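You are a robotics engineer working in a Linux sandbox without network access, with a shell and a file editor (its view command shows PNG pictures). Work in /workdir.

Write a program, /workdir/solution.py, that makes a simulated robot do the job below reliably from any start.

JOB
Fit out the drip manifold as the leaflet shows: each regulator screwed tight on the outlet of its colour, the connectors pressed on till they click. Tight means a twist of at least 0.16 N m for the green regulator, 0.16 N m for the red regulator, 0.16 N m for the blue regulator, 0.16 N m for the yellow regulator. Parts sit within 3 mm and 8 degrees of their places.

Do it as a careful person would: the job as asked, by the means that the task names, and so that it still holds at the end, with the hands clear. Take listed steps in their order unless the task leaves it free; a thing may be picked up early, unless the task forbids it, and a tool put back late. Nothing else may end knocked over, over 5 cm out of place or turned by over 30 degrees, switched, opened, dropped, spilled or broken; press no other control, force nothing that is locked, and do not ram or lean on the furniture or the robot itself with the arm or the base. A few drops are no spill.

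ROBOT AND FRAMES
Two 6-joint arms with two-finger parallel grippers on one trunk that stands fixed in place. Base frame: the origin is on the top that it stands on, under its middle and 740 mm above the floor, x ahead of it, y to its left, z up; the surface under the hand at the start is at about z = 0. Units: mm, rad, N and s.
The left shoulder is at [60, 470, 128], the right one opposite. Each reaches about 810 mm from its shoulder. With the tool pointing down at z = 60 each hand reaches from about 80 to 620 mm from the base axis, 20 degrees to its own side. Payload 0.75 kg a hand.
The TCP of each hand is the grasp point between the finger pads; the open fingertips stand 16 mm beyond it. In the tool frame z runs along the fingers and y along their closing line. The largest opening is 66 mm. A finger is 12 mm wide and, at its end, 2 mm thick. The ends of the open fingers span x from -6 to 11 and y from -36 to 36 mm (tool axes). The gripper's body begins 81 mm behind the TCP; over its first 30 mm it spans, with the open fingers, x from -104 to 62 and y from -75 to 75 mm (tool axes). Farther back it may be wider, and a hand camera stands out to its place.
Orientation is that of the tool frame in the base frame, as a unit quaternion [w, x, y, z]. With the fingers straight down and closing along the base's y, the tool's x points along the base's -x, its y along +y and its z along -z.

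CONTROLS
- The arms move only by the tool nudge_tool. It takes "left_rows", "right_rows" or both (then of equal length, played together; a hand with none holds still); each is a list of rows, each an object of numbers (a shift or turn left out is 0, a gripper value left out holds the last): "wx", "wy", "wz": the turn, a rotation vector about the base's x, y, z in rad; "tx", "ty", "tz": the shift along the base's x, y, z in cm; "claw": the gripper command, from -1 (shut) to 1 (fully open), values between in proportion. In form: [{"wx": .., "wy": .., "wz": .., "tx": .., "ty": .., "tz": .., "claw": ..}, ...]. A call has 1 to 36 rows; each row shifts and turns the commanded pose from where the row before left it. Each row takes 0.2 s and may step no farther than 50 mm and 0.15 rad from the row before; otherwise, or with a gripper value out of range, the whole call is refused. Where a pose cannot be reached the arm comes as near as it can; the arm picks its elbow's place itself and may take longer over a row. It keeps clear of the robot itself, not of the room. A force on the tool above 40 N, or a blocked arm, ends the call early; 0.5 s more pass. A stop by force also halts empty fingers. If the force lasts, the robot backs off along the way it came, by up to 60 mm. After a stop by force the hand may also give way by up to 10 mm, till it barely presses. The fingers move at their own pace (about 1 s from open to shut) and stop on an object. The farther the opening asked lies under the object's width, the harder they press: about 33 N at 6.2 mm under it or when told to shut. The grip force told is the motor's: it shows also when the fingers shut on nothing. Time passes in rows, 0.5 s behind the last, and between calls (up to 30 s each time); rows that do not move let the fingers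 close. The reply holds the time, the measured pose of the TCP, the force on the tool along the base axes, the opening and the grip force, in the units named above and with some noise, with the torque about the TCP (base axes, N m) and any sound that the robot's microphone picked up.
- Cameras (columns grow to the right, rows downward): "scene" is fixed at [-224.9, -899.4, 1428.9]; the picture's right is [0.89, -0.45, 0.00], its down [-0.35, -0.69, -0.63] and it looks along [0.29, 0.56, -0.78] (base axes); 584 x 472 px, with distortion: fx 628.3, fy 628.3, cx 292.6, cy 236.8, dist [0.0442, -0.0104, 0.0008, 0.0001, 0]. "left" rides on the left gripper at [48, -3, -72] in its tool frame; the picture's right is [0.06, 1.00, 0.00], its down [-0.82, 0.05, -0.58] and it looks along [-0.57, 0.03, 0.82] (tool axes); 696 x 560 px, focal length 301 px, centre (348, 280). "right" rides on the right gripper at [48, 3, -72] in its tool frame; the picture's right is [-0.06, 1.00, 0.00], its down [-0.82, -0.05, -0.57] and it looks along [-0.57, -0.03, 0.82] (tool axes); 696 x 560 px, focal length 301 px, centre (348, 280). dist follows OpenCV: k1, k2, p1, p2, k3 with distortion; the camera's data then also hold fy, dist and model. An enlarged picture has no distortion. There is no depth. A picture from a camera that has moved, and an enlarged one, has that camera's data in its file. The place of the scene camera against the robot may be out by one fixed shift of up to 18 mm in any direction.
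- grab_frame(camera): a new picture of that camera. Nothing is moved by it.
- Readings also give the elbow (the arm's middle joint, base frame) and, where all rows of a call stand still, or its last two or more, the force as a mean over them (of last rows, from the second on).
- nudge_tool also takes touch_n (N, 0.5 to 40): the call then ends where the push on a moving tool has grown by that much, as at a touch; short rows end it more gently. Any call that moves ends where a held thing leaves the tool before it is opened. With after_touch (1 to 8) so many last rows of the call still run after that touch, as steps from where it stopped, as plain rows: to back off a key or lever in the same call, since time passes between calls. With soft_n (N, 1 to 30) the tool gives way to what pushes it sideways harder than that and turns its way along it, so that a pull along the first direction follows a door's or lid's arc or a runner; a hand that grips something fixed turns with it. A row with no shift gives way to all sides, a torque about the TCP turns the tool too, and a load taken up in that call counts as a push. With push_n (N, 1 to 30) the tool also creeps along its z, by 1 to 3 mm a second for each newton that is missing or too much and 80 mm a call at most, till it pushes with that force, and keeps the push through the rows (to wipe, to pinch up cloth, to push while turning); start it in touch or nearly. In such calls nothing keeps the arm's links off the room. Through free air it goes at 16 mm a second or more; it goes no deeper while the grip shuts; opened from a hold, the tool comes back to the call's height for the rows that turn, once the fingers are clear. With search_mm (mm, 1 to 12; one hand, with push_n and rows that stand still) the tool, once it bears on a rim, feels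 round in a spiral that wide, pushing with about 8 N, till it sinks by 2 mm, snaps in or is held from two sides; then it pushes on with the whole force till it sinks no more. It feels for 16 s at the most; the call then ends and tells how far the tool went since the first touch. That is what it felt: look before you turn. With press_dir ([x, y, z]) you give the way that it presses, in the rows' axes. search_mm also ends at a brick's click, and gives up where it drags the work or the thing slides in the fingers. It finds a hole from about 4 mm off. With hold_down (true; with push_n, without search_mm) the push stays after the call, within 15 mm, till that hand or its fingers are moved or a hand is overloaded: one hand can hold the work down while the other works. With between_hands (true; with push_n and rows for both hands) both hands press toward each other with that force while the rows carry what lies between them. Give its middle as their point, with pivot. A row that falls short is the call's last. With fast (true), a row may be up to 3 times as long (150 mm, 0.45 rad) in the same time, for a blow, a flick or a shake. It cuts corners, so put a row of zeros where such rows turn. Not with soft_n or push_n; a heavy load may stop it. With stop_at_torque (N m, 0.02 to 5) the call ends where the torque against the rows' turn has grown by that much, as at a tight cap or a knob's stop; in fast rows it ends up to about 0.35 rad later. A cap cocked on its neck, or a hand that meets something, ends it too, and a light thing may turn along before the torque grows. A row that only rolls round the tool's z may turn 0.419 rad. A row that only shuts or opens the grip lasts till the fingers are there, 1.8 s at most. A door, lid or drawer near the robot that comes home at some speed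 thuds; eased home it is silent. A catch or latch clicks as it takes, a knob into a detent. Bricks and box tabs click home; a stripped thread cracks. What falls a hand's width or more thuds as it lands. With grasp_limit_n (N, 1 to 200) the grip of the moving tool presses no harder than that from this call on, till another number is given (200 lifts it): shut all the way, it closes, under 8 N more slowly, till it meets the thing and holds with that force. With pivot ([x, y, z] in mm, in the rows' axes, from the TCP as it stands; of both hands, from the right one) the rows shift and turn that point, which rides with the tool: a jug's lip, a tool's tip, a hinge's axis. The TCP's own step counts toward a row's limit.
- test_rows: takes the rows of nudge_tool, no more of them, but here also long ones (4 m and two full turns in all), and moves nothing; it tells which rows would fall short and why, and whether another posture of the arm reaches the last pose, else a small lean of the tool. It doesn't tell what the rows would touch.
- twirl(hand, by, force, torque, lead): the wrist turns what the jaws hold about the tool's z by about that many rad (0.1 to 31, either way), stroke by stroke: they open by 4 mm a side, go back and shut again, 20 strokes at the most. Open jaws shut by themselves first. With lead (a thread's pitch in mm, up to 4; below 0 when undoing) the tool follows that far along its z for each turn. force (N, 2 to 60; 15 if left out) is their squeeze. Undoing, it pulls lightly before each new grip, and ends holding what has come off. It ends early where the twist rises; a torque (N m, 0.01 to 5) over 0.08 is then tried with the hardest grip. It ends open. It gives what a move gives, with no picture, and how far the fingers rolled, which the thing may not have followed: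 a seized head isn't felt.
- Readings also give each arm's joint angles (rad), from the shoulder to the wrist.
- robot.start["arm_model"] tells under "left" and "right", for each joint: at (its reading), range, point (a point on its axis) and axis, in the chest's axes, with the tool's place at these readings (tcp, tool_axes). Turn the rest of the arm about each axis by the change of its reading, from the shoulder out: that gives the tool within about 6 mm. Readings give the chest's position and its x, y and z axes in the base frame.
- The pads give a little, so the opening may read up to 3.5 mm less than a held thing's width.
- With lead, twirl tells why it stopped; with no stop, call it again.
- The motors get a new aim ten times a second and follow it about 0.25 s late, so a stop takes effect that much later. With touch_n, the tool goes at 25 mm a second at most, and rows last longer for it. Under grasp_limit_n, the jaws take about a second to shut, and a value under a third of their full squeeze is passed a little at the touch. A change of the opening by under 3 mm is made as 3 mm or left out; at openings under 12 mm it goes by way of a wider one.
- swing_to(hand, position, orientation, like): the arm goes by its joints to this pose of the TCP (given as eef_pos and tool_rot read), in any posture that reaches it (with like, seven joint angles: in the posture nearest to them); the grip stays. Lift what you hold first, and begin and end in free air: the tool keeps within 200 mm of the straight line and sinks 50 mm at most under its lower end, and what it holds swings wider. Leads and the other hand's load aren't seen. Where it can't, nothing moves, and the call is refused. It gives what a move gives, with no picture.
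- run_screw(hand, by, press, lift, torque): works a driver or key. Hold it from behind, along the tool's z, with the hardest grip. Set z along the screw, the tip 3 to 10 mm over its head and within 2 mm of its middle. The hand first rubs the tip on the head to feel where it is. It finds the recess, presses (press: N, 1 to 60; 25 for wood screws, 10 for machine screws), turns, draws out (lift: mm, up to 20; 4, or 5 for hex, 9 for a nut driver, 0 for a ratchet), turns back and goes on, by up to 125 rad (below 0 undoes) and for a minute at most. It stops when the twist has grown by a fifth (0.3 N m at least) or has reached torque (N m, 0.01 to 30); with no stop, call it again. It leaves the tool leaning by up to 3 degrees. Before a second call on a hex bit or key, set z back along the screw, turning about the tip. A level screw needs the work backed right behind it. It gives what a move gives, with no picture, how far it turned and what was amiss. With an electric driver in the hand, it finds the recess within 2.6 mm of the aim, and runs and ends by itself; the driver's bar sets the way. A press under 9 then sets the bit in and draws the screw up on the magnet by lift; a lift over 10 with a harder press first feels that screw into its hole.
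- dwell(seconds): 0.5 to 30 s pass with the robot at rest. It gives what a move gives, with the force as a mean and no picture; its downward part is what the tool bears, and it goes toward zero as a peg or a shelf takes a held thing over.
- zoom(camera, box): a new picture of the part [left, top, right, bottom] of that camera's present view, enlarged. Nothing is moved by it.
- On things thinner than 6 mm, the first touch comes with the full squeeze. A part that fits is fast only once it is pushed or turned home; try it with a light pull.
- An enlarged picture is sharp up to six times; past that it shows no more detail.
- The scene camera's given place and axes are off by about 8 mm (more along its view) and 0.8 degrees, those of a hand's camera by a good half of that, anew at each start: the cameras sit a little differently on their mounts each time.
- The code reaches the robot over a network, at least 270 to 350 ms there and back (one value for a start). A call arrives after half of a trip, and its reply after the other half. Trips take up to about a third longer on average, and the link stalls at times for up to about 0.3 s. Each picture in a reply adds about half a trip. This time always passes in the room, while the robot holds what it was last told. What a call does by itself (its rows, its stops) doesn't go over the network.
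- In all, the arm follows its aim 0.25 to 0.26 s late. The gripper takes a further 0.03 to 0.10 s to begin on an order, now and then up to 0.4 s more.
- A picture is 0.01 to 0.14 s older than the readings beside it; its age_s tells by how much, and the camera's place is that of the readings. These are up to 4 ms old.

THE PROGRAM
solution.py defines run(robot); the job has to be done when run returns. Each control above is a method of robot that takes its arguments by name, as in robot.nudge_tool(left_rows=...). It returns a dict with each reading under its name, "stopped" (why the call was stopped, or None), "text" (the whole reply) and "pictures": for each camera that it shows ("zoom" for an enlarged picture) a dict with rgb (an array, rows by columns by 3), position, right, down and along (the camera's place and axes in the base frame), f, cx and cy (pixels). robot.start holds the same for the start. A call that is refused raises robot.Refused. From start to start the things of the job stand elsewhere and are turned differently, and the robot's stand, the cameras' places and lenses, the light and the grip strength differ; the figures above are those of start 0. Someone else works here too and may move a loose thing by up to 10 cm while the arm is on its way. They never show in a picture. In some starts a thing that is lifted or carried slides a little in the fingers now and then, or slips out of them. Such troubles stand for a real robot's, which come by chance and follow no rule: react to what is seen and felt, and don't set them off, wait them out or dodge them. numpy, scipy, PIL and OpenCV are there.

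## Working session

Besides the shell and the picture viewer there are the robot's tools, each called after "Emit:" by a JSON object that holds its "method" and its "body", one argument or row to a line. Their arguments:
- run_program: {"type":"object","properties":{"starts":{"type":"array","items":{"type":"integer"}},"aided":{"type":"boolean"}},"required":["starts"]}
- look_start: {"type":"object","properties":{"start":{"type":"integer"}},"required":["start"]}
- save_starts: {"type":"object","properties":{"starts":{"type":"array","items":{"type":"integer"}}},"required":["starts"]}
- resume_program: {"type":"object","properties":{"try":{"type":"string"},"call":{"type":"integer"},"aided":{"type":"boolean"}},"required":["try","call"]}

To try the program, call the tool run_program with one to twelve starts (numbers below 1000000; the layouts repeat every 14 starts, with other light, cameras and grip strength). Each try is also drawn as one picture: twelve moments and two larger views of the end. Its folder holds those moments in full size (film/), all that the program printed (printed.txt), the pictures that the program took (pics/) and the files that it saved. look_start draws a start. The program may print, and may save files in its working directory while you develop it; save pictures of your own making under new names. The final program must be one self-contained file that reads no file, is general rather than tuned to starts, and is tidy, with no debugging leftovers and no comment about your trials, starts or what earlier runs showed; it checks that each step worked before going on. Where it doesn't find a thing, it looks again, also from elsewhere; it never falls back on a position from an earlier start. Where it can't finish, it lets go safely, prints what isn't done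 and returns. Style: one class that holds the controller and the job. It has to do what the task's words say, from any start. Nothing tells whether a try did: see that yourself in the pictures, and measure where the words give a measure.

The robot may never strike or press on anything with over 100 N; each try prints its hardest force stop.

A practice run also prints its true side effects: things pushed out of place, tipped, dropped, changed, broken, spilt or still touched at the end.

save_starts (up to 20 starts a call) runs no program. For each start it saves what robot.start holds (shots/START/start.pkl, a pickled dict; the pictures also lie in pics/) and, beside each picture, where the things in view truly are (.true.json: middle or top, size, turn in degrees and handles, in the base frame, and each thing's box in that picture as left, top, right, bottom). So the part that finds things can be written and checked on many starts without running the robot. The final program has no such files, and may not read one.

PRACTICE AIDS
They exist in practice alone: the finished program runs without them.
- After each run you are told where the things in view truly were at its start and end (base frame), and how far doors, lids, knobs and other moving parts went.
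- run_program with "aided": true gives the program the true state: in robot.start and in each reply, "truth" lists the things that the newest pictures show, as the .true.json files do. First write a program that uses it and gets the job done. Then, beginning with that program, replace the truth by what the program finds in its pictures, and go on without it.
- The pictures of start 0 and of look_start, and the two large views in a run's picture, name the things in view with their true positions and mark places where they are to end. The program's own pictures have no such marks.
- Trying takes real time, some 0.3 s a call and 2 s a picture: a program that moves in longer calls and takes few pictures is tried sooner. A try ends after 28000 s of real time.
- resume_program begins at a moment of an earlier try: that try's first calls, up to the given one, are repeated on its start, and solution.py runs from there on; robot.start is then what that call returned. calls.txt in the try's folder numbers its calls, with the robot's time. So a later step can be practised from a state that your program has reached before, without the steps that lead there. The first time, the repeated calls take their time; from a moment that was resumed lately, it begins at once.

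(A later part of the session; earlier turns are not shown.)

```bash
cd /workdir; sed -n 278,296p src/c_est.py; cat src/d_move.py
```

```text
            cov = self.correct(prior, terms, [radius, radius / 2, radius / 2.5])
        for contour, term in zip(contours, terms):
            residual = term.offsets - term.shifts @ (term.rates @ (self.state - before))
            rough = 0.27 if contour.thing and contour.thing.kind in RIBBED else 0.15
            contour.match = (term.distinct * (abs(residual) < 0.5 + rough * term.per_mm)).mean()
        return cov

    def fit(self, view, things):
        """Correct the estimate by these things' edges; a thing that doesn't match is left out."""
        prior, fingers = self.state, []
        if not self.arms[view.hand].held and view.gap > 15:
            fingers = [contour for contour in [self.finger_contour(view)] if len(contour.points) > 30]
        for thing in things:
            thing.match, thing.shown = 0.0, 0.0
        terms = [self.rough_term(view, contour) for contour in self.contours(view, things)]
        if terms:
            self.correct(prior, terms, np.array([60, 20, 10, 5]) / view.scale)
        contours = self.contours(view, things) + fingers
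        if contours:


    # ---- moving ----

    def nudge(self, hand, rows, **options):
        """Play rows, keeping track of the orientation told; tells why they stopped short, if so."""
        arm = self.arms[hand]
        try:
            self.now = self.robot.nudge_tool(**{hand + "_rows": rows}, **options)
        except self.robot.Refused as refusal:
            raise Mishap("a move was refused (%s)" % refusal) from refusal
        for step in rows:
            arm.told = turn([step.get(key, 0.0) for key in ("wx", "wy", "wz")]) @ arm.told
        if self.now["stopped"] or length(rotvec(arm.told @ self.reading(hand)[1].T)) > 0.2:
            arm.told = self.reading(hand)[1]
        heard = self.now.get("heard") or ""
        for part in self.parts:
            if part.outlet is None and "pop" in heard:
                part.clicked = False
            elif part is arm.held and "snap" in heard:
                part.clicked = True
        return self.now["stopped"]

    def play(self, hand, rows, **options):
        for first in range(0, len(rows), 36):
            if self.nudge(hand, rows[first:first + 36], **options):
                raise Mishap(self.now["stopped"].split(";")[0])

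    def posture(self, hand, origin, axes):
        """What the arm has to read for the tool truly to be at this pose, and how much that strains it."""
        model = self.arms[hand].model
        joints = self.reading(hand)[2]
        for _ in range(30):
            chain = forward(model, joints, self.chest)
            bend, shift, _ = self.bend(hand, chain)
            position, rot = (origin - shift) @ bend, bend.T @ axes
            error = np.r_[(position - chain.tcp) / 200, rotvec(rot @ chain.rot.T)]
            if length(error) < 2e-3:
                break
            rates = np.r_[np.cross(chain.axes, chain.tcp - chain.points).T / 200, chain.axes.T]
            step = np.linalg.solve(rates.T @ rates + 0.002 * np.eye(6), rates.T @ error)
            joints = joints + step * min(1, 0.5 / abs(step).max())
        joints[-1] = (joints[-1] + np.pi) % (2 * np.pi) - np.pi
        low, high = np.array(model["range"])[JOINTS].T
        low[3:5], high[3] = (-1.7, 0.4), 1.7      # a straight wrist would swing the forearm round
        overturned = np.maximum(np.maximum(low - joints, joints - high) + 0.2, 0).sum()
        stretch = length(position - WRIST * rot[:, 2] - self.chest - model["point"][1])
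        return Record(position=position, rot=rot, joints=joints, stretch=stretch,
                      strain=max(stretch - STRETCH, 0) + 100 * (overturned + length(error)))

    def glide(self, hand, poses, pace=30.0, opening=None):
        """Move the tool through these true poses, by so many mm a row."""
        position, rot, _ = self.reading(hand)
        rows = []
        for pose in poses:
            goal = self.posture(hand, *pose)
            shift, spin = goal.position - position, rotvec(goal.rot @ rot.T)
            count = int(max(length(shift) / pace, length(spin) / 0.14)) + 1
            rows += [row(shift / count, spin / count)] * count
            position, rot = goal.position, goal.rot
        if opening is not None:
            rows[0] = dict(rows[0], claw=claw(opening))
        self.play(hand, rows)

    def rolled(self, hand):
        """The reading of the wrist's last joint, counted about the tool's z."""
        _, rot, joints = self.reading(hand)
        return joints[-1] * np.sign(forward(self.arms[hand].model, joints, self.chest).axes[-1] @ rot[:, 2])

    def roll_rows(self, hand, angle, step=0.145, lead=0.0):
        """Rows that turn the wrist's last joint alone, and follow a thread of this pitch."""
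        count, axis = int(abs(angle) / step) + 1, self.arms[hand].told[:, 2]
        return [row(axis * angle / count * lead / (2 * np.pi), axis * angle / count)] * count

    def set_opening(self, hand, opening, **options):
        return self.nudge(hand, [{"claw": claw(opening)}], **options)

    def open_fingers(self, hand, opening):
        """Open the fingers, again if a stop has halted them."""
        for _ in range(3):
            if not self.set_opening(hand, opening) and self.gap(hand) > opening - 6:
                return
        raise Mishap("the fingers don't open")

    def push(self, hand, force):
        """Press straight down with this force; the tool backs off if it presses harder."""
        self.play(hand, [{"tz": 0.0}] * 8, push_n=force, press_dir=(-UP).tolist())

    def miss(self, hand, point, goal):
        """From a point that rides on the tool to its goal."""
        tool = self.tool(hand)
        return goal - tool.origin - tool.axes @ point

    def bears(self, hand):
        """Whether the tool bore on something as it last sank."""
        pushes = self.arms[hand].pushes
        return self.now[hand + "_contact_force"][2] > np.median(pushes[-40:]) + TOUCH

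    def sink(self, hand, point, goal, axes, step):
        """Bring a point on the tool straight over its goal and a step down.

        It never goes up, for the joints have play and the tool would jump.
        """
        above = -self.miss(hand, point, goal)[2]
        step = np.clip(step, 0, max(above + 0.5, 0))
        self.glide(hand, [(goal + UP * (above - step) - axes @ point, axes)], max(3, step / 3))
        self.arms[hand].pushes.append(self.now[hand + "_contact_force"][2])

    def approach(self, hand, point, goal, axes, share):
        self.sink(hand, point, goal, axes, share * (-self.miss(hand, point, goal)[2] - 1))

    def close_in(self, hand, point, goal, axes, aside):
        """Sink toward the goal till the point is just over it, and no farther off than aside."""
        for _ in range(8):
            miss = self.miss(hand, point, goal)
            if length(miss[:2]) < aside and miss[2] > -8 or self.bears(hand):
                return
            self.approach(hand, point, goal, axes, 0.4)

    def lower(self, hand, point, goal, axes, step=5.0):
        """Sink the point to its goal, or till the tool bears on something; tells how far it is short."""
        for _ in range(16):
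            if self.miss(hand, point, goal)[2] > -0.7 or self.bears(hand):
                break
            self.sink(hand, point, goal, axes, step)
        return -self.miss(hand, point, goal)[2]

    def rise(self, hand, height):
        """Go straight up till the TCP is at about this height, drawing in where the arm is too short."""
        tool = self.tool(hand)
        for extra in (10, 3):
            if self.tool(hand).origin[2] < height - 6:
                goal = np.r_[tool.origin[:2], height + extra]
                midway = (self.tool(hand).origin + goal) / 2
                self.glide(hand, [(self.within_reach(hand, place, tool.axes), tool.axes)
                                  for place in (midway, goal)], 15)

    def within_reach(self, hand, place, axes):
        """The place, or else the nearest one at its height that the arm reaches."""
        inward = self.chest + self.arms[hand].model["point"][1] - place
        excess = self.posture(hand, place, axes).stretch - STRETCH - 10
        return place + unit(inward * [1, 1, 0]) * 1.1 * max(excess, 0)

    def obstacles(self, but=None):
        """Upright cylinders (x, y, radius, top) round all that stands on the table."""
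        cylinders = [(*self.chest[:2], POLE, 70.0)]
        cylinders += [(*(self.chest + arm.model["point"][1])[:2], ARM_FOOT, 25.0) for arm in self.arms.values()]
        for solid in self.solids():
            if solid.thing is not but:
                tilt = length(solid.axes[:2, 2])
                for height in np.linspace(0, solid.shape.height, 2 + int(4 * tilt)):
                    centre = solid.origin + solid.axes[:, 2] * height
                    cylinders.append((*centre[:2], solid.shape.radius, centre[2] + solid.shape.radius * tilt))
        if self.manifold.known:
            frame = self.pose(self.manifold)
            for y in np.linspace(-170, 170, 18):
                for x, radius, top in ((0, 24, 62), (-45, 17, 19), (30, 17, 19)):
                    centre = frame.origin + frame.axes @ [x, y, top]
                    cylinders.append((*centre[:2], radius, centre[2]))
        return np.array(cylinders)

    def clearance(self, origin, axes, opening, but=None):
        """How far the gripper would stay from everything, there and on its way down to there."""
        fingers = [(x, side * (opening / 2 + 2 + 0.46 * up), TIP - up) for side in (1, -1)
                   for up in (0, 10, 20, 35, 50, 70) for x in (-2 - 0.37 * up, 3, 9 + 0.19 * up)]
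        body = origin + GRIPPER_BODY @ axes.T
        points = np.r_[origin + np.array(fingers) @ axes.T, body]
        cylinders = np.r_[self.obstacles(but), [(*self.chest[:2], 40.0, 1000.0)]]
        aside = np.linalg.norm(points[:, None, :2] - cylinders[:, :2], axis=2) - cylinders[:, 2]
        return min(np.maximum(aside, points[:, 2:] - cylinders[:, 3]).min(), body[:, 2].min() - BOARD + 4,
                   self.pose(self.manifold).origin[0] + BEYOND - body[:, 0].max())

    def easiest(self, options, but=None):
        """Of these ways to bring a point on the tool to a goal, the one with most room and least strain."""
        best = None
        for option in sorted(options, key=lambda option: option.cost):
            if best and best.merit >= 20 - option.cost:
                break
            origin = option.goal - option.axes @ option.point
            option.room = min(self.clearance(origin, option.axes, option.opening, but), 20)
            option.merit = option.room - option.cost
            if best is None or option.merit > best.merit:
                strain = max(self.posture(option.hand, origin + up * UP, option.axes).strain for up in (0, 40))
                option.room, option.merit = option.room - strain, option.merit - strain
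                best = option if best is None or option.merit > best.merit else best
        return best

    def overhang(self, hand):
        """How far the fingers, or what they hold, reach from the TCP."""
        held = self.arms[hand].held
        return max(TIP, length(self.tool(hand).origin - self.pose(held).origin) if held else 0)

    def travel(self, hand, origin, axes, opening=None):
        """Go up, across above all that is in the way, and down to this pose."""
        here, arm = self.tool(hand), self.arms[hand]
        cylinders, way = self.obstacles(), origin[:2] - here.origin[:2]
        along = np.clip((cylinders[:, :2] - here.origin[:2]) @ way / max(way @ way, 1), 0, 1)
        aside = np.linalg.norm(here.origin[:2] + along[:, None] * way - cylinders[:, :2], axis=1) - cylinders[:, 2]
        breadth = 45 if max(here.axes[2, 2], axes[2, 2]) < -0.95 else 140
        top = max(BOARD + SHAPES["regulator"].height, (cylinders[:, 3] - 1.5 * np.maximum(aside - breadth, 0)).max())
        height = top + self.overhang(hand) + 22
        self.rise(hand, height)
        poses = [(self.within_reach(hand, np.r_[origin[:2], max(origin[2], height)], axes), axes)]
        joints = np.array([self.reading(hand)[2], self.posture(hand, *poses[0]).joints])
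        if abs(joints[1] - joints[0]).max() > 1.8:
            midway = (self.tool(hand).origin + poses[0][0]) / 2
            poses.insert(0, (midway, forward(arm.model, joints.mean(0), self.chest).rot))
        self.glide(hand, poses, 30 if arm.held else 45, opening)
        if length(poses[-1][0] - origin) > 3:
            self.glide(hand, [(origin, axes)], 15)

    def park(self, hand):
        place = np.array([230.0, 380.0 * HANDS[hand], 220.0])
        if length(self.tool(hand).origin - place) > 60:
            self.travel(hand, place, downward(0))

    def go_and_look(self, hand, x, y, z, yaw):
        """Take the hand to a viewpoint, given for the left one and mirrored for the right."""
        self.park(OTHER[hand])
        self.travel(hand, np.array([x, y * HANDS[hand], z], float), downward(yaw * HANDS[hand]), 66)
        return self.picture(hand)

    def survey(self):
        """Calibrate both arms on the manifold, and find the parts."""
        sightings = []
        for hand in HANDS:
            calibrated, found = False, 0
            for viewpoint in MANIFOLD_VIEWS:
                view = self.go_and_look(hand, *viewpoint)
                calibrated = calibrated or self.calibrate_mount(view)
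                marks = self.find_marks(view)
                if marks and (not sightings or marks.colours == sightings[0].colours):
                    sightings.append(marks)
                    found += 1
                if found >= 3 and calibrated:
                    break
            if not (found and calibrated):
                raise Unfinished("the %s hand's camera doesn't find the manifold" % hand)
        self.fit_marks(sightings)
        for marks in sightings:
            self.track(marks.view)
        for hand in reversed(HANDS):
            for viewpoint in TABLE_VIEWS:
                self.take_stock(self.go_and_look(hand, *viewpoint))
        return True

    def find_manifold(self):
        """Find the manifold anew by its labels, with an empty hand."""
        hand = min(HANDS, key=lambda hand: bool(self.arms[hand].held))
        for viewpoint in MANIFOLD_VIEWS:
            view = self.go_and_look(hand, *viewpoint)
            for labels in self.find_labels(view):
                if labels.colours == self.outlet_colours:
                    self.put(self.manifold, labels.origin, labels.axes, [5, 5, 0.01, 1e-4, 1e-4, 0.03])
            self.take_stock(view)
            if not self.manifold_lost:
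                return
        raise Unfinished("the manifold isn't to be found")

    def inspect_outlet(self, hand, part, index):
        """Look for a part on an outlet, at any height from home to barely on."""
        kind, view = KINDS[part.kind], self.close_up(hand, part)
        poses = [(self.outlet(index) + height * UP, EYE) for height in np.linspace(kind.seat, kind.mouth, 5)]
        return self.fit_from(view, part, poses, [1, 1, 2, 0.06, 0.06, 0.001], 0.2) and self.is_evident(view, part)

    def search_outlet(self, hand, part, index):
        """See whether a missing part has fallen onto an outlet."""
        kind = KINDS[part.kind]
        self.put(part, self.outlet(index) + kind.rest * UP, EYE, [1, 1, 2, 0.06, 0.06, 0.001])
        seen = self.inspect_outlet(hand, part, index)
        aside, above, _ = self.offset(part, index)
        part.known = seen and aside < 5 and above > -4 and self.note_find(part)

    def search(self, part):
        """Look for a missing part where it was last, and then farther and farther from there."""
        part.searches += 1
        last = self.pose(part).origin
        index = min(range(len(OUTLETS)), key=lambda index: length(self.outlet(index) - last))
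        over_outlet = length((self.outlet(index) - last)[:2]) < 50 and self.is_next(part, index)
        spots = [last[:2] - [30, 0]] + sorted(SEARCH_SPOTS, key=lambda spot: length(spot - last[:2]))
        for number, (x, y) in enumerate(spots):
            hand = "left" if y > 0 else "right"
            view = self.go_and_look(hand, np.clip(x, 140, 410), np.clip(abs(y), 110, 400), 230, 0)
            if over_outlet and number < 3:
                self.search_outlet(hand, part, index)
            self.take_stock(view)
            if part.known:
                return
        part.finds.clear()
```

```bash
cd /workdir; cat src/e_job.py
```

```text
    # ---- taking a part ----

    def stands(self, part):
        return self.pose(part).axes[2, 2] > 0.85

    def overreach(self, hand, part, index):
        """Above 0 where an outlet is too far for this hand, and nearer to the other."""
        kind = KINDS[part.kind]
        wrist = self.outlet(index) + (kind.mouth + kind.tips + TIP + WRIST + 25) * UP - self.chest
        own, other = (length(wrist - self.arms[side].model["point"][1]) for side in (hand, OTHER[hand]))
        return own - max(STRETCH, other)

    def standing_grips(self, part):
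        """The ways to grip a standing part, each with its cost: best along its axis."""
        kind, pose = KINDS[part.kind], self.pose(part)
        axis = pose.axes[:, 2]
        for (lean, cost), yaw in product(((0, 0), (0.35, 18), (-0.35, 18), (0.6, 21), (-0.6, 21)), YAWS):
            yield Record(point=np.array([kind.offset, 0, TIP - 4]), width=kind.width, opening=kind.width + 22,
                         goal=pose.origin + (kind.tips + 4) * axis + 2 * abs(lean) * UP, cost=cost + 3 * abs(yaw),
                         axes=between(UP, axis) @ downward(yaw) @ turn(lean * EYE[1]))

    def lying_grips(self, part):
        """The ways to grip a lying part, each with its cost: best round its body, leaning toward its top."""
        kind, pose, radius = KINDS[part.kind], self.pose(part), part.shape.radius
        axis = pose.axes[:, 2]
        holds = (max(kind.tips, 7), kind.width, 0, 22, 0), (*kind.hold, 16, 12)
        for hold, yaw, lean, sway in product(holds, (0, np.pi), (LEAN, 0.3, 0, -0.4), (0, 0.3, -0.3, 0.6, -0.6)):
            height, width, across, spare, cost = hold
            depth = min(radius / 2, (radius - 2.5 - ((width + spare) / 2 + 2) * np.sin(abs(sway))) / np.cos(sway))
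            cost += 15 * abs(sway) + (0 if lean == LEAN and yaw + across == 0 else 15 + 8 * abs(lean) + yaw / 3)
            axes = downward(np.arctan2(axis[1], axis[0]) + across + yaw) @ turn(lean * EYE[1])
            if depth > 2:
                yield Record(point=np.array([3.0, 0, TIP - depth]), width=width, opening=width + spare,
                             goal=pose.origin + height * axis, cost=cost, axes=turn(sway * unit(np.cross(UP, axes[:, 1]))) @ axes)

    def grips(self, hand, part):
        grips = self.standing_grips(part) if self.stands(part) else self.lying_grips(part)
        return [Record(hand=hand, **vars(grip)) for grip in grips]

    def best_grip(self, part, index):
        """The easiest grip on a part, by the nearer hand unless only the other reaches the outlet."""
        options = []
        for hand, side in HANDS.items():
            extra = 6 * (self.overreach(hand, part, index) > 0) - side * self.outlet(index)[1] / 100
            for option in self.grips(hand, part):
                option.cost += extra
                options.append(option)
        return self.easiest(options, but=part)

    def same_grip(self, grip, part):
        """That grip, on the part as it is now believed to be."""
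        return min(self.grips(grip.hand, part),
                   key=lambda option: length(option.axes - grip.axes) + abs(option.width - grip.width))

    def foremost(self, part, index):
        """The part itself or, where it is hemmed in, a neighbour that is easier to take away."""
        grip = self.best_grip(part, index)
        if grip.room > 5 and grip.cost < 25:
            return part
        crowd = [other for other in self.parts if other.known and other.outlet is None and other.picks < 2
                 and length(self.middle(other) - self.middle(part)) < 90]
        return max([part] + crowd, key=lambda other: self.best_grip(other, index).merit)

    def level_with(self, part, grip):
        """The goal of a grip, raised till the fingertips are level with the top of the part."""
        pose = self.pose(part)
        top = pose.origin[2] + max(0, part.shape.height * pose.axes[2, 2]) + part.shape.radius * length(pose.axes[:2, 2])
        return grip.goal + UP * (top - (grip.goal + grip.axes @ (TIP * UP - grip.point))[2])

    def make_out(self, hand, part):
        """Fit a loose part in a close-up; one that lies is tried anew, either way round."""
        pose = self.pose(part)
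        poses = [(pose.origin, pose.axes)] + ([] if self.stands(part) else [self.reversed_pose(part)])
        if not self.inspect(hand, part, poses, [3, 3, 3, 0.12, 0.12, 0.1], 0.2 if self.stands(part) else 0.03):
            part.known = False
            raise Mishap("the %s isn't where it was" % part.kind)

    def hover(self, part, index):
        """Bring a hand over a part till a look from there bears out the grip chosen; gives that."""
        for _ in range(3):
            grip = self.best_grip(part, index)
            if grip.room < -8:
                raise Mishap("the hands can't get at the %s" % part.kind)
            self.park(OTHER[grip.hand])
            origin = self.level_with(part, grip) + 32 * UP - grip.axes @ grip.point
            self.travel(grip.hand, origin, grip.axes, grip.opening)
            self.doubt(part, [2, 2, 0, 0, 0, 0])
            self.take_stock(self.picture(grip.hand))
            if part.match < GOOD_MATCH or not self.stands(part):
                self.make_out(grip.hand, part)
            same = self.same_grip(grip, part)
            room = self.clearance(same.goal - same.axes @ same.point, same.axes, same.opening, part)
            if length(same.goal - grip.goal) < 15 and length(same.axes - grip.axes) < 0.4 and room > min(8, grip.room - 3):
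                return same
        raise Mishap("the %s doesn't stay put" % part.kind)

    def pick(self, part, index):
        """Come down round a part and grip it."""
        part.picks += 1
        grip = self.hover(part, index)
        hand = grip.hand
        self.approach(hand, grip.point, self.level_with(part, grip), grip.axes, 0.55)
        self.doubt(part, [0.5, 0.5, 0, 0, 0, 0])
        self.make_out(hand, part)
        grip, before = self.same_grip(grip, part), grip
        if length(grip.axes - before.axes) > 0.4:
            raise Mishap("the %s lies otherwise than it seemed" % part.kind)
        level = self.level_with(part, grip)
        self.close_in(hand, grip.point, level, grip.axes, 3)
        if level[2] > grip.goal[2] + 15:
            self.lower(hand, grip.point, grip.goal + 10 * UP, grip.axes, 12)
        self.close_in(hand, grip.point, grip.goal, grip.axes, 1.0)
        if self.lower(hand, grip.point, grip.goal, grip.axes) > 3:
            raise Mishap("the fingers don't get down to the %s" % part.kind)
        self.grasp(part, grip)

    def shut(self, hand, width, squeeze):
        """Shut the fingers; tells whether they stop at about this width."""
        for _ in range(3):
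            self.set_opening(hand, 0, grasp_limit_n=squeeze)
            if self.gap(hand) < width + 4:
                break
        return 0.6 * width < self.gap(hand) < width + 4

    def grasp(self, part, grip):
        arm, pose = self.arms[grip.hand], self.pose(part)
        if not self.shut(grip.hand, grip.width, KINDS[part.kind].squeeze):
            part.known = False
            raise Mishap("the fingers don't hold the %s" % part.kind)
        tool = self.tool(grip.hand)
        centred = pose.origin - tool.axes[:, 1] * ((grip.goal - tool.origin) @ tool.axes[:, 1])
        part.hand, part.clicked, part.finds, arm.held, arm.tries = grip.hand, False, [], part, 0
        self.put(part, centred, pose.axes, [1, 0.7, 1, 0.02, 0.03, 0.001])

    # ---- carrying it ----

    def check_hold(self, hand, doubt):
        """See how the held part sits in the fingers now: it may have slid or tipped."""
        part, tool = self.arms[hand].held, self.tool(hand)
        if self.gap(hand) < 6:
            raise Mishap("the %s has left the fingers" % part.kind)
        pose, pads = self.pose(part), tool.origin + 0.8 * TIP * tool.axes[:, 2]
        tips = [turn(angle * tool.axes[:, 1]) for angle in (0, 0.15, -0.15, 0.3, -0.3, 0.5, -0.5)]
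        poses = [(pads + tip @ (pose.origin - pads) - slide * UP, tip @ pose.axes)
                 for tip in tips for slide in (-5, 0, 4, 8, 13)]
        self.doubt(part, doubt * np.array([0.7, 0.2, 0.7, 0.005, 0.02, 0]))
        self.inspect(hand, part, poses, [2, 0.7, 2, 0.03, 0.07, 0.001])

    def carried(self, hand, axes, way):
        """The held part's foot in the tool's frame, and the nearest orientation that points it this way.

        A collar needn't be quite upright where that takes a great lean: it falls flat by itself.
        """
        part = self.arms[hand].held
        lean = rotvec(between(axes @ self.tool(hand).axes.T @ self.pose(part).axes[:, 2], way))
        if part.kind == "collar" and way is UP and length(lean) > 0.45:
            lean = 0.45 * unit(lean)
        return self.state[part.slot][:3].copy(), turn(lean) @ axes

    def slant(self, hand):
        """The angle between the held part's axis and the tool's."""
        return np.arccos(np.clip(-self.tool(hand).axes[:, 2] @ self.pose(self.arms[hand].held).axes[:, 2], -1, 1))

    def line_up(self, hand, goal, base, way, aside):
        """Bring the held part's foot just over the goal, which each look may correct."""
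        gap = self.gap(hand)
        point, axes = self.carried(hand, base, way)
        self.travel(hand, goal() + 32 * UP - axes @ point, axes)
        for doubt, share in ((1.5, 0.5), (0.5, 0)):
            slant = self.slant(hand)
            self.check_hold(hand, doubt)
            if abs(self.slant(hand) - slant) > 0.2 or self.gap(hand) < 0.65 * gap:
                raise Mishap("the %s has slid in the fingers" % self.arms[hand].held.kind)
            point, axes = self.carried(hand, base, way)
            if share:
                self.approach(hand, point, goal(), axes, share)
        self.close_in(hand, point, goal(), axes, aside)
        return point, axes

    def release(self, hand):
        """Count the held part as being left where it is."""
        part = self.arms[hand].held
        pose = self.pose(part)
        part.hand = self.arms[hand].held = None
        self.put(part, pose.origin, pose.axes, [1, 1, 1.5, 0.03, 0.03, 0.001])

    def withdraw(self, hand, part):
        """Open the fingers and lift them off the part."""
        self.open_fingers(hand, KINDS[part.kind].width + 24)
        self.rise(hand, self.middle(part, 1)[2] + part.shape.radius * (not self.stands(part)) + TIP + 15)

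    def set_down(self, hand, wanted=True):
        """Stand the held part on the table: where both hands reach it if it is wanted, or else aside.

        One that is held crosswise is laid down, so that it can be taken with a lean.
        """
        arm, side = self.arms[hand], HANDS[hand]
        part = arm.held
        upright = self.slant(hand) < np.pi / 2 - LEAN + 0.2
        way, height = (UP, 0.0) if upright else (-side * EYE[1], part.shape.radius)
        across = (0, 30, -30, 60, -60, 130, 200) if upright and wanted else (230, 290, 170, 110)
        options = []
        for yaw in YAWS:
            point, axes = self.carried(hand, downward(yaw), way)
            options += [Record(hand=hand, point=point, axes=axes, base=downward(yaw), cost=3 * abs(yaw) + number,
                               goal=np.array([self.pose(self.manifold).origin[0] - 138, side * y, height]),
                               opening=KINDS[part.kind].width + 24)
                        for number, y in enumerate(np.roll(across, -arm.tries))]
        spot = self.easiest(options)
        arm.tries += 1
        self.park(OTHER[hand])
        point, axes = self.line_up(hand, lambda: spot.goal, spot.base, way, 4)
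        if self.lower(hand, point, spot.goal - UP, axes, 4) > 11:
            raise Mishap("the %s doesn't get down to the table" % part.kind)
        self.release(hand)
        self.put(part, np.r_[self.pose(part).origin[:2], height], between(UP, way),
                 [1.5, 1.5, 0.5, 0.001, 0.001, 0.001] if upright else [4, 2, 1, 0.04, 0.04, 0.1])
        self.withdraw(hand, part)
        self.make_out(hand, part)

    # ---- fitting it ----

    def offset(self, part, index):
        """How far a part is beside an outlet's axis and above its seat there, and its tilt."""
        pose = self.pose(part)
        offset = pose.origin - self.outlet(index)
        return length(offset[:2]), offset[2] - KINDS[part.kind].seat, np.arccos(min(1, pose.axes[2, 2]))

    def is_on(self, part, index, leeway):
        aside, above, tilt = self.offset(part, index)
        return aside < 3.5 and -4 < above < leeway and tilt < 0.17

    def is_next(self, part, index):
        """Whether this outlet is ready for the part."""
        fitted = sum(other.outlet == index for other in self.parts)
        colour = KINDS[part.kind].colour or self.outlet_colours[index]
        return part.outlet is None and fitted == list(KINDS).index(part.kind) and part.colour == colour

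    def settle(self, part, index):
        """Count a part as fitted; from now on it rides on the manifold."""
        part.outlet = index
        self.put(part, self.outlet(index) + KINDS[part.kind].seat * UP, EYE, [0.6, 0.6, 0.7, 0.015, 0.015, 0.001])

    def require_manifold(self):
        if self.manifold_lost:
            raise Mishap("the manifold isn't where it was")

    def centre_on(self, hand, part):
        """Set the open fingers square round a part that stands on an outlet."""
        kind, tool = KINDS[part.kind], self.tool(hand)
        point, axes = np.array([0, 0, TIP + kind.tips]), between(tool.axes[:, 2], -UP) @ tool.axes
        foot = self.pose(part).origin
        for _ in range(4):
            miss = self.miss(hand, point, foot)
            if abs(miss[2]) > 4:
                self.glide(hand, [(foot - axes @ point, axes)], 4)
            elif length(miss[:2]) > 1.2 or length(self.tool(hand).axes[:2, 2]) > 0.025:
                self.sink(hand, point, foot, axes, 0)

    def stroke(self, hand, part, way):
        """Turn a regulator on (way 1) or off (-1) as far as the wrist goes; tells whether it got tight."""
        self.open_fingers(hand, KINDS[part.kind].width + 14)
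        self.play(hand, self.roll_rows(hand, -way * STROKE - self.rolled(hand)))
        self.doubt(self.manifold, [1, 1, 0, 0, 0, 0.004])
        self.doubt(part, [1, 1, 1.5, 0.01, 0.01, 0])
        self.inspect(hand, part)
        self.require_manifold()
        self.centre_on(hand, part)
        if not self.shut(hand, KINDS[part.kind].width, 10 if way > 0 else 200):
            raise Mishap("the fingers don't hold the regulator")
        if way < 0:
            self.play(hand, self.roll_rows(hand, -2 * STROKE, lead=PITCH))
        elif self.nudge(hand, self.roll_rows(hand, 2 * STROKE - 0.4, lead=PITCH), stop_at_torque=SNUG):
            self.set_opening(hand, 0, grasp_limit_n=200)
            rows = self.roll_rows(hand, min(1.0, STROKE - self.rolled(hand)), 0.03, PITCH)
            return "torque" in (self.nudge(hand, rows, stop_at_torque=TIGHT) or "")
        return False

    def screw(self, hand, part, index):
        """Screw on a regulator that stands on its thread; one that jams too high is backed off."""
        turned = 0
        for _ in range(18):
            turned += 1
            if self.stroke(hand, part, 1):
                self.open_fingers(hand, KINDS[part.kind].width + 14)
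                self.doubt(self.manifold, [1, 1, 0, 0, 0, 0.004])
                self.inspect_outlet(hand, part, index)
                self.require_manifold()
                if self.is_on(part, index, KINDS[part.kind].leeway):
                    return True
                for _ in range(min(turned, 6)):
                    self.stroke(hand, part, -1)
                turned = 0
        return False

    def press(self, hand):
        """Push the held connector home; tells whether it has clicked."""
        part = self.arms[hand].held
        for force in (26, 30, 30):
            if not part.clicked:
                self.push(hand, force)
        self.push(hand, 2)
        return part.clicked

    def fasten(self, hand, index):
        """Make fast the held part, which is on an outlet, let go and see that it sits."""
        part = self.arms[hand].held
        if part.kind == "connector" and not self.press(hand):
            raise Mishap("the connector doesn't click")
        if part.kind == "regulator":
            self.nudge(hand, [{"tz": -0.2}] * 4, touch_n=3)
        self.release(hand)
        fast = part.kind != "regulator" or self.screw(hand, part, index)
        self.withdraw(hand, part)
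        self.doubt(self.manifold, [0.7, 0.7, 0, 0, 0, 0.003])
        seen = self.inspect_outlet(hand, part, index)
        self.log('RESULT', part.kind, index, np.array(self.offset(part, index)) * [1, 1, 57.3], '%.2f' % part.match, fast)
        sits = seen and self.is_on(part, index, KINDS[part.kind].leeway)
        if not (fast and sits and (part.clicked or part.kind != "connector")):
            part.known = seen
            raise Mishap("the %s doesn't sit on its outlet" % part.kind)
        self.settle(part, index)

    def mount(self, hand, index):
        """Put the held part on an outlet."""
        kind = KINDS[self.arms[hand].held.kind]
        self.arms[hand].tries += 1
        self.park(OTHER[hand])
        point, axes = self.line_up(hand, lambda: self.outlet(index) + kind.mouth * UP, downward(0), UP, 0.8)
        self.require_manifold()
        short = self.lower(hand, point, self.outlet(index) + kind.rest * UP, axes)
        self.log('lowered', short, self.miss(hand, point, self.outlet(index)))
        if kind.rest + short > kind.entered:
            raise Mishap("the %s doesn't go onto its outlet" % self.arms[hand].held.kind)
        self.fasten(hand, index)

    # ---- the job ----

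    def choose(self, index):
        """The next part for this outlet: one in a hand, or else the nearest; the missing are sought first."""
        if not any(arm.held for arm in self.arms.values()):
            for part in self.parts:
                if not part.known and part.searches < 3:
                    self.search(part)
                if part.known:
                    part.searches = 0
        parts = [part for part in self.parts if part.known and self.is_next(part, index)]
        if not parts:
            raise Mishap("the part for it isn't to be found")
        return min(parts, key=lambda part: (not part.hand, part.picks > 6,
                                            length(self.pose(part).origin - self.outlet(index))))

    def can_mount(self, part, index):
        """Whether a part is held squarely round its body, by a hand that reaches the outlet."""
        return (self.overreach(part.hand, part, index) <= 0 and self.arms[part.hand].tries < 2
                and self.slant(part.hand) < 0.25 and self.gap(part.hand) > 0.6 * KINDS[part.kind].width)

    def advance(self, part, index):
        """Take a part one step nearer to sitting on its outlet."""
        kind = KINDS[part.kind]
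        if part.hand:
            if self.can_mount(part, index):
                self.mount(part.hand, index)
            else:
                self.set_down(part.hand)
        elif (part.clicked or part.kind in ("strainer", "collar")) and self.is_on(part, index, kind.leeway):
            self.settle(part, index)
        elif part.kind in ("regulator", "connector") and self.is_on(part, index, kind.rest - kind.seat + 4):
            self.pick(part, index)
            self.fasten(part.hand, index)
        else:
            self.pick(self.foremost(part, index), index)

    def recover(self):
        """After a mishap: see whether a held part is still held, and get the hands clear."""
        self.now = self.robot.dwell(seconds=1.5)
        for hand, arm in self.arms.items():
            part = arm.held
            if part and (self.gap(hand) < 6 or part.clicked):
                self.release(hand)
                part.known = part.clicked
            for _ in range(2):
                with suppress(Mishap):
                    if not arm.held:
                        self.set_opening(hand, max(self.gap(hand), 50))
                    self.rise(hand, 200)

    def persist(self, step, *arguments, tries=3):
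        """Repeat a step till it tells that it is done, recovering from each mishap."""
        reason = "it takes too many tries"
        for _ in range(tries):
            self.save('step_%d' % self.robot.n)
            try:
                if step(*arguments):
                    return
            except Mishap as mishap:
                reason = str(mishap)
                self.log('MISHAP', mishap)
                self.save('mishap_%d' % self.robot.n)
                self.recover()
        raise Unfinished(reason)

    def fit_next(self, index):
        """One step toward the next part being on this outlet; tells whether it now is."""
        if self.manifold_lost:
            self.find_manifold()
        for hand, arm in self.arms.items():
            if arm.held and not self.is_next(arm.held, index):
                self.set_down(hand, wanted=False)
        part = self.choose(index)
        self.advance(part, index)
        return part.outlet is not None

    def clear(self, hand):
        """Set down what a hand still holds, and take it away from the work."""
        if self.arms[hand].held:
            self.set_down(hand, wanted=False)
        self.park(hand)
        return True

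    def clear_hands(self):
        for hand in sorted(HANDS, key=lambda hand: not self.arms[hand].held):
            try:
                self.persist(self.clear, hand)
            except Unfinished as reason:
                print("Not done: clearing the %s hand: %s." % (hand, reason))
                self.let_go(hand)

    def let_go(self, hand):
        """The last resort: lower a held part till it bears on something, and open the fingers."""
        if self.arms[hand].held:
            with suppress(Mishap):
                self.nudge(hand, [{"tz": -1.0}] * 30, touch_n=TOUCH)
                self.release(hand)
                self.set_opening(hand, 66)
                self.rise(hand, 200)

    def work(self):
        """Do the leaflet's steps in their order, each on all outlets, the inner ones first."""
        try:
            self.persist(self.survey)
        except Unfinished as reason:
            print("Nothing is done: %s." % reason)
            return
        outlets = sorted(range(len(OUTLETS)), key=lambda index: abs(self.outlet(index)[1] - self.chest[1]))
        for kind in KINDS:
            for index in list(outlets):
                try:
                    self.persist(self.fit_next, index, tries=24)
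                except Unfinished as reason:
                    print("Not done: the %s outlet, from its %s on: %s." % (self.outlet_colours[index], kind, reason))
                    outlets.remove(index)
                    self.clear_hands()
        self.clear_hands()
```

```bash
cd /workdir; cat src/z_dev.py src/exp.py src/full.py; cat dev/off.py dev/t9.py dev/lg.sh; ls dev
```

```text
# ======== development harness ========
import os, pickle, time, sys
np.set_printoptions(precision=2, suppress=True, linewidth=170)
cv2.setNumThreads(1)


LOG = open('log.txt', 'a')


class Tap:
    def __init__(self, robot):
        self._r = robot; self.start = robot.start; self.Refused = robot.Refused; self.n = 0
        self._f = open('tape.pkl', 'wb'); self._dump('start', {}, robot.start)

    def _dump(self, name, kw, reply):
        slim = dict(reply) if isinstance(reply, dict) else reply
        if isinstance(slim, dict) and 'pictures' in slim:
            slim['pictures'] = {k: {**v, 'rgb': cv2.imencode('.png', v['rgb'], [cv2.IMWRITE_PNG_COMPRESSION, 1])[1]} for k, v in slim['pictures'].items()}
        pickle.dump((name, kw, slim), self._f); self._f.flush()

    def __getattr__(self, name):
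        def call(**kw):
            self.n += 1
            try:
                reply = getattr(self._r, name)(**kw)
            except self.Refused as e:
                self._dump(name, kw, str(e)); print('REFUSED', self.n, name, e); raise
            self._dump(name, kw, reply)
            return reply
        return call


class Dev(ManifoldFitter):
    OVERLAY = True
    def __init__(self, robot):
        pickle.dump(robot.start, open('start.pk', 'wb')); super().__init__(Tap(robot))

    def log(self, *a):
        print('[%d %.0f]' % (self.robot.n, self.now['t']), *a, file=LOG, flush=True)

    def fit(self, view, things):
        t = time.process_time(); contours = super().fit(view, things); t = time.process_time() - t
        if len(things) == 1 and things[0] is not self.manifold:
            self.log('   try', things[0].kind, things[0].colour, '%.2f' % things[0].match, self.pose(things[0]).origin)
        else:
            self.log('  fit', view.hand, ' '.join('%s%.2f' % (c.thing.kind[:3] if c.thing else 'fin', c.match) for c in contours), 'cpu %.2f' % t)
        if self.OVERLAY:
            cam = self.camera(view); im = view.__dict__.setdefault('drawn', view.rgb.copy())
            for c in contours:
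                for u in self.edge_term(cam, c).pixels[::2]:
                    cv2.circle(im, tuple(np.round(u * 16).astype(int)), 12, (0, 255, 255) if c.match > GOOD_MATCH else (255, 0, 255), -1, cv2.LINE_AA, 4)
            os.makedirs('ov', exist_ok=True); cv2.imwrite('ov/%04d.jpg' % self.robot.n, im[..., ::-1])
        return contours

    def save(self, name):
        pickle.dump((self.robot.n, {k: v for k, v in vars(self).items() if k != 'robot'}), open(name + '.ck', 'wb'))
        self.log('checkpoint', name)

    @classmethod
    def resume(cls, robot, path):
        self = cls.__new__(cls); n, d, start = (*pickle.load(open(path, 'rb')), None)[:3]; vars(self).update(d)
        if 'left_eef_pos' in robot.start: self.now = robot.start
        self.robot = Tap(robot); self.robot.n = n; open('first.txt', 'w').write(str(n))
        self.robot.start = pickle.load(open(os.path.dirname(path) + '/start.pk', 'rb')); pickle.dump(self.robot.start, open('start.pk', 'wb'))
        for p in self.parts: p.shape = SHAPES[p.kind]
        vars(self).setdefault('manifold_lost', False); self.outlet_colours = tuple(self.outlet_colours)
        for p in self.robot.start['pictures'].values():
            if p['rgb'].ndim < 3: p['rgb'] = cv2.imdecode(p['rgb'], 1)
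        return self

    def glide(self, hand, poses, pace=30.0, opening=None):
        a = poses[-1][0] - self.tool(hand).origin
        try:
            super().glide(hand, poses, pace, opening)
        finally:
            tool = self.tool(hand)
            self.log('    glide', hand[0], a, '->', poses[-1][0] - tool.origin, rotvec(poses[-1][1] @ tool.axes.T) * 57.3, 'F', self.now[hand + '_contact_force'], self.now['stopped'] or '')

    def nudge(self, hand, rows, **kw):
        before = self.reading(hand); tool = self.tool(hand); rolled = self.rolled(hand)
        stop = super().nudge(hand, rows, **kw)
        extra = {k: v for k, v in self.now.items() if v and not k.startswith(('left', 'right', 'chest', 'text', 'pictures', 'stop')) and k != 't'}
        if extra or stop: self.log('  NOTE', extra, (stop or '')[:90])
        if kw.keys() & {'stop_at_torque', 'push_n', 'touch_n'} or (len(rows) > 3 and abs(rows[0].get('wz', 0)) > 0.02 and not rows[0].get('tx')):
            now = self.tool(hand)
            self.log('    nudge', hand[0], kw, 'roll %.2f>%.2f' % (rolled, self.rolled(hand)), 'moved', now.origin - tool.origin, 'tilt', now.axes[:2, 2] * 57.3,
                     'F', self.now[hand + '_contact_force'], 'T', self.now[hand + '_ft_torque'][2], 'gap', self.gap(hand))
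        return stop

    def set_opening(self, hand, opening, **kw):
        z = self.tool(hand).origin; stop = super().set_opening(hand, opening, **kw)
        self.log('    grip', hand[0], opening, '->', self.gap(hand), self.now[hand + '_finger_force'], self.tool(hand).origin - z)
        return stop

    def check_hold(self, hand, doubt):
        p = self.arms[hand].held
        try:
            super().check_hold(hand, doubt)
        finally:
            self.log('  hold', self.state[p.slot][:3], (self.tool(hand).axes.T @ self.pose(p).axes)[:2, 2] * 57.3, 'gap', self.gap(hand), '%.2f' % p.match)

    def is_evident(self, view, part):
        e = super().is_evident(view, part); self.log('  evident', e); return e

    def best_grip(self, part, index):
        t = time.process_time(); g = super().best_grip(part, index)
        self.log('  best grip', g.hand, 'x', g.axes[:, 0], 'y', g.axes[:, 1], g.width, 'room %.1f cost %.1f cpu %.2f' % (g.room, g.cost, time.process_time() - t))
        return g

    def pick(self, part, index):
        self.log('PICK', part.kind, part.colour, self.pose(part).origin, self.pose(part).axes[:, 2], 'for', index)
        super().pick(part, index)
        self.log('  picked', part.hand, self.state[part.slot][:3], (self.tool(part.hand).axes.T @ self.pose(part).axes)[:2, 2] * 57.3)

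    def mount(self, hand, index):
        self.log('MOUNT', hand, index, self.outlet(index))
        super().mount(hand, index)

    def set_down(self, hand, wanted=True):
        self.log('SET DOWN', hand, 'slant %.2f' % self.slant(hand), wanted)
        super().set_down(hand, wanted)

    def search(self, part):
        self.log('SEARCH', part.kind, part.colour, self.pose(part).origin)
        super().search(part)
        self.log('  searched', part.known, self.pose(part).origin, self.pose(part).axes[:, 2])

    def centre_on(self, hand, part):
        index = min(range(4), key=lambda i: length(self.outlet(i) - self.pose(part).origin))
        self.log('  stroke', np.array(self.offset(part, index)) * [1, 1, 57.3], '%.2f' % part.match, 'miss', self.miss(hand, np.array([0, 0, TIP + 31]), self.pose(part).origin), self.tool(hand).axes[:2, 2] * 57.3)
        super().centre_on(hand, part)

    def report(self):
        for h in HANDS: print(h, self.state[self.arms[h].slot] * np.r_[[57.3] * 8, [1] * 6, [57.3] * 3, 1, 1, 1, [57.3] * 3])
        M = self.pose(self.manifold); print('manifold', M.origin, rotvec(M.axes), self.outlet_colours)
        for p in self.parts: print(p.kind, p.colour, p.known, (self.pose(p).origin - M.origin) @ M.axes + [280, 0, 9], '%.1f' % np.degrees(np.arccos(min(1, self.pose(p).axes[2, 2]))))

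    def nearest(self, kind, place, colour=None):
        return min((p for p in self.parts if p.kind == kind and p.known and p.outlet is None and colour in (None, p.colour)), key=lambda p: length(self.pose(p).origin - place))


class Dropper(Dev):
    chance = 0.0; drop_in = None; force_lean = None; drops = 0
    def grasp(self, hand, part):
        super().grasp(hand, part)
        self.drop_in = None
        if not getattr(part, 'dropped', 0) and self.rng.random() < self.chance:
            self.drop_in = int(self.rng.integers(9, 34))

    def fasten(self, hand, index):
        self.drop_in = None
        super().fasten(hand, index)

    def play(self, hand, rows):
        part = self.arms[hand].held
        if part and self.drop_in is not None:
            if len(rows) > self.drop_in:
                k, self.drop_in, part.dropped = self.drop_in, None, 1
                rows = [dict(r) for r in rows[:k + 2]]; rows[k]['claw'] = claw(KINDS[part.kind].width + 8)
                super().play(hand, rows + [{'tz': 0.0}] * 3)
                self.log('DROPPED', part.kind, self.pose(part).origin)
                self.set_opening(hand, 0)
                raise Mishap('dropped')
            self.drop_in -= len(rows)
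        super().play(hand, rows)

    def grips(self, hand, part):
        grips = super().grips(hand, part)
        if self.force_lean is not None:
            grips = [g for g in grips if abs((g.axes.T @ UP)[0] - np.sin(self.force_lean)) < 0.1]
        return grips

    def misplace(self, part, lean, goal):
        self.force_lean = lean
        self.pick(part, 1 if goal[1] > 0 else 2); hand = part.hand; self.force_lean = None
        options = []
        for yaw in YAWS:
            point, axes = self.carried(hand, downward(yaw), UP)
            options.append(Record(hand=hand, point=point, axes=axes, base=downward(yaw), cost=3 * abs(yaw), goal=np.array(goal, float)))
        spot = self.easiest(options, KINDS[part.kind].width + 24)
        self.log('MISPLACE', part.kind, goal, spot.room)
        self.park(OTHER[hand])
        point, axes = self.line_up(hand, lambda: spot.goal, spot.base, UP, 4)
        self.lower(hand, point, spot.goal - UP, axes, 4)
        self.release(hand); self.withdraw(hand, part); self.make_out(hand, part); self.park(hand)
        return True


def run(robot):
    start = int(os.getcwd().split('start')[-1])
    f = Dropper(robot); f.rng = np.random.default_rng(start)
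    if start == 30:
        f.survey()
        for kind, lean, goal in (('strainer', -0.6, (76, 10, 0)), ('collar', 0.6, (70, -40, 0)), ('regulator', -0.6, (82, 30, 0)), ('connector', 0.6, (82, -16, 0))):
            part = f.nearest(kind, np.array([300., 0, 0]), KINDS[kind].colour or f.outlet_colours[1])
            try:
                f.persist(f.misplace, part, lean, goal)
            except Unfinished as e:
                print(kind, e)
            f.force_lean = None
            f.persist(f.fit_next, 1, tries=10)
    else:
        f.chance = 0.55
        f.work()
    print('fitted', sum(p.outlet is not None for p in f.parts))


def run(robot):
    f = Dev(robot)
    try:
        f.work()
    finally:
        print('fitted', sum(p.outlet is not None for p in f.parts))
"""Offline access: load the controller's code and replay pictures from a tape."""
import pickle, os, sys
sys.path.insert(0, '/workdir/dev')
os.makedirs('/tmp/off', exist_ok=True); os.chdir('/tmp/off')
exec(''.join(open('/workdir/src/' + f).read() for f in ('a_head.py', 'b_geom.py', 'c_est.py', 'd_move.py', 'e_job.py', 'z_dev.py')))
from mont import mont
def tape(d, upto=10**9):
    d = d if d.startswith('/') else '/workdir/runs/' + d
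    n = int(open(d + '/first.txt').read()) if os.path.exists(d + '/first.txt') else 0
    f = open(d + '/tape.pkl', 'rb'); out = {}
    while n <= upto:
        try: out[n] = pickle.load(f)
        except EOFError: break
        n += 1
    return out
def decoded(r):
    r = dict(r); r['pictures'] = {k: {**v, 'rgb': cv2.imdecode(v['rgb'], 1) if v['rgb'].ndim < 3 else v['rgb']} for k, v in r.get('pictures', {}).items()}
    return r
class Fake:
    def __init__(self, start): self.start = start; self.n = 0; self.reply = None
    def grab_frame(self, **k): return self.reply
    zoom = grab_frame
class Off(Dev):
    OVERLAY = False
    def __init__(self, start): ManifoldFitter.__init__(self, Fake(start))
    def log(self, *a):
        if getattr(self, 'verbose', 0): print(*a)
    def view(self, T, n):
        name, kw, r = T[n]
        self.now = next(T[k][2] for k in range(n, -1, -1) if k in T and isinstance(T[k][2], dict) and 'left_eef_pos' in T[k][2])
        self.robot.reply = decoded(r); self.robot.n = n
        return self.picture(kw['camera'], None if name == 'grab_frame' else np.array([280., 0, 60]))
    def draw(self, view, contours, im=None):
        cam = self.camera(view); im = view.rgb.copy() if im is None else im
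        for c in contours:
            for u in self.edge_term(cam, c).pixels:
                cv2.circle(im, tuple(np.round(u * 16).astype(int)), 10, (0, 255, 255) if getattr(c, 'match', 1) > GOOD_MATCH else (255, 0, 255), -1, cv2.LINE_AA, 4)
        return im
def load(run, name):
    import glob
    path = glob.glob('/workdir/runs/%s/%s.ck' % (run, name))[0]
    f = Off.__new__(Off); n, d = pickle.load(open(path, 'rb'))[:2]; vars(f).update(d)
    f.robot = Fake(pickle.load(open(os.path.dirname(path) + '/start.pk', 'rb'))); f.robot.n = n
    for p in f.parts: p.shape = SHAPES[p.kind]
    return f
def pics(T, hand=None):
    return [n for n, (name, kw, r) in T.items() if name in ('grab_frame', 'zoom') and hand in (None, kw['camera'])]
def before(run, n):
    import glob
    names = [os.path.basename(g)[:-3] for g in glob.glob('/workdir/runs/%s/*.ck' % run)]
    name = max((x for x in names if int(x.split('_')[-1]) <= n), key=lambda x: int(x.split('_')[-1]))
    f = load(run, name)
    if run.startswith('011'):
        for p in f.parts:
            if p.outlet is not None:
                i, p.outlet = p.outlet, None; P = f.pose(p); p.outlet = i; f.put(p, P.origin, P.axes, [.6, .6, .7, .015, .015, .001])
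    return f
_load = load
def load(run, name):
    f = _load(run, name)
    for p in f.parts + [f.manifold]:
        for k, v in dict(shown=0.0, searches=0, clicked=False, finds=[], picks=0).items(): vars(p).setdefault(k, v)
    for h, a in f.arms.items():
        vars(a).setdefault('told', f.reading(h)[1]); vars(a).setdefault('tries', 0); vars(a).setdefault('pushes', [0.0])
    return f
_load2 = load
def load(run, name):
    f = _load2(run, name); vars(f).setdefault('manifold_lost', False); f.outlet_colours = tuple(f.outlet_colours)
    return f
exec(open('/workdir/dev/off.py').read())
cases=[tuple(map(int,a.split(':'))) for a in sys.argv[1:]]
ims=[];T={}
for s,n in cases:
    run=[os.path.basename(g) for g in sorted(__import__('glob').glob('/workdir/runs/*_start%d'%s))][-1]
    if s not in T: T={s:tape(run)}
    n=max(k for k in T[s] if k<=n and T[s][k][0]=='grab_frame')
    f=before(run,max(n,int(os.environ.get('CK',45))))
    for a in f.arms.values(): a.held=None
    for p in f.parts:
        if p.outlet is None: p.known=False; p.hand=None
    v=f.view(T[s],n); f.picture=lambda *a,**k:v
    f.log=lambda *a: print(s,n,*a) if 'patch' in a[0] else None
    t=time.time(); f.take_stock(v); print(s,n,'time %.1f'%(time.time()-t))
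    im=f.draw(v,f.contours(v,[p for p in f.parts if p.outlet is None]))
    ims.append(im)
mont(ims,4,'/workdir/pics/a.png',480,cases)
#!/bin/bash
# usage: lg.sh run from to
awk -v a=$2 -v b=$3 '{n=substr($1,2)+0; if ($1 ~ /^\[/ && n>=a && n<=b) print}' /workdir/runs/$1/log.txt | grep -v -E "checkpoint|NOTE [a-z_]* \{'stops so far': '[^']*'\}$" | sed -e 's/  */ /g; s/\[ /[/g; s/ \]/]/g; s/ cpu [0-9.]*//' | cut -c1-${4:-170}
__pycache__
ba.log
ba.py
ba2.py
build.sh
data2.pkl
dims.pkl
fing.py
fing2.py
holds.py
kin.py
kin2.py
lg.sh
mm.py
models.py
mont.py
mounts.pkl
off.py
ov.py
sub.py
t1.py
t10.py
t11.py
t12.py
t13.py
t14.py
t15.py
t16.py
t2.py
t3.py
t4.py
t5.py
t6.py
t7.py
t8.py
t9.py
tape.py
util.py
vis.py
```

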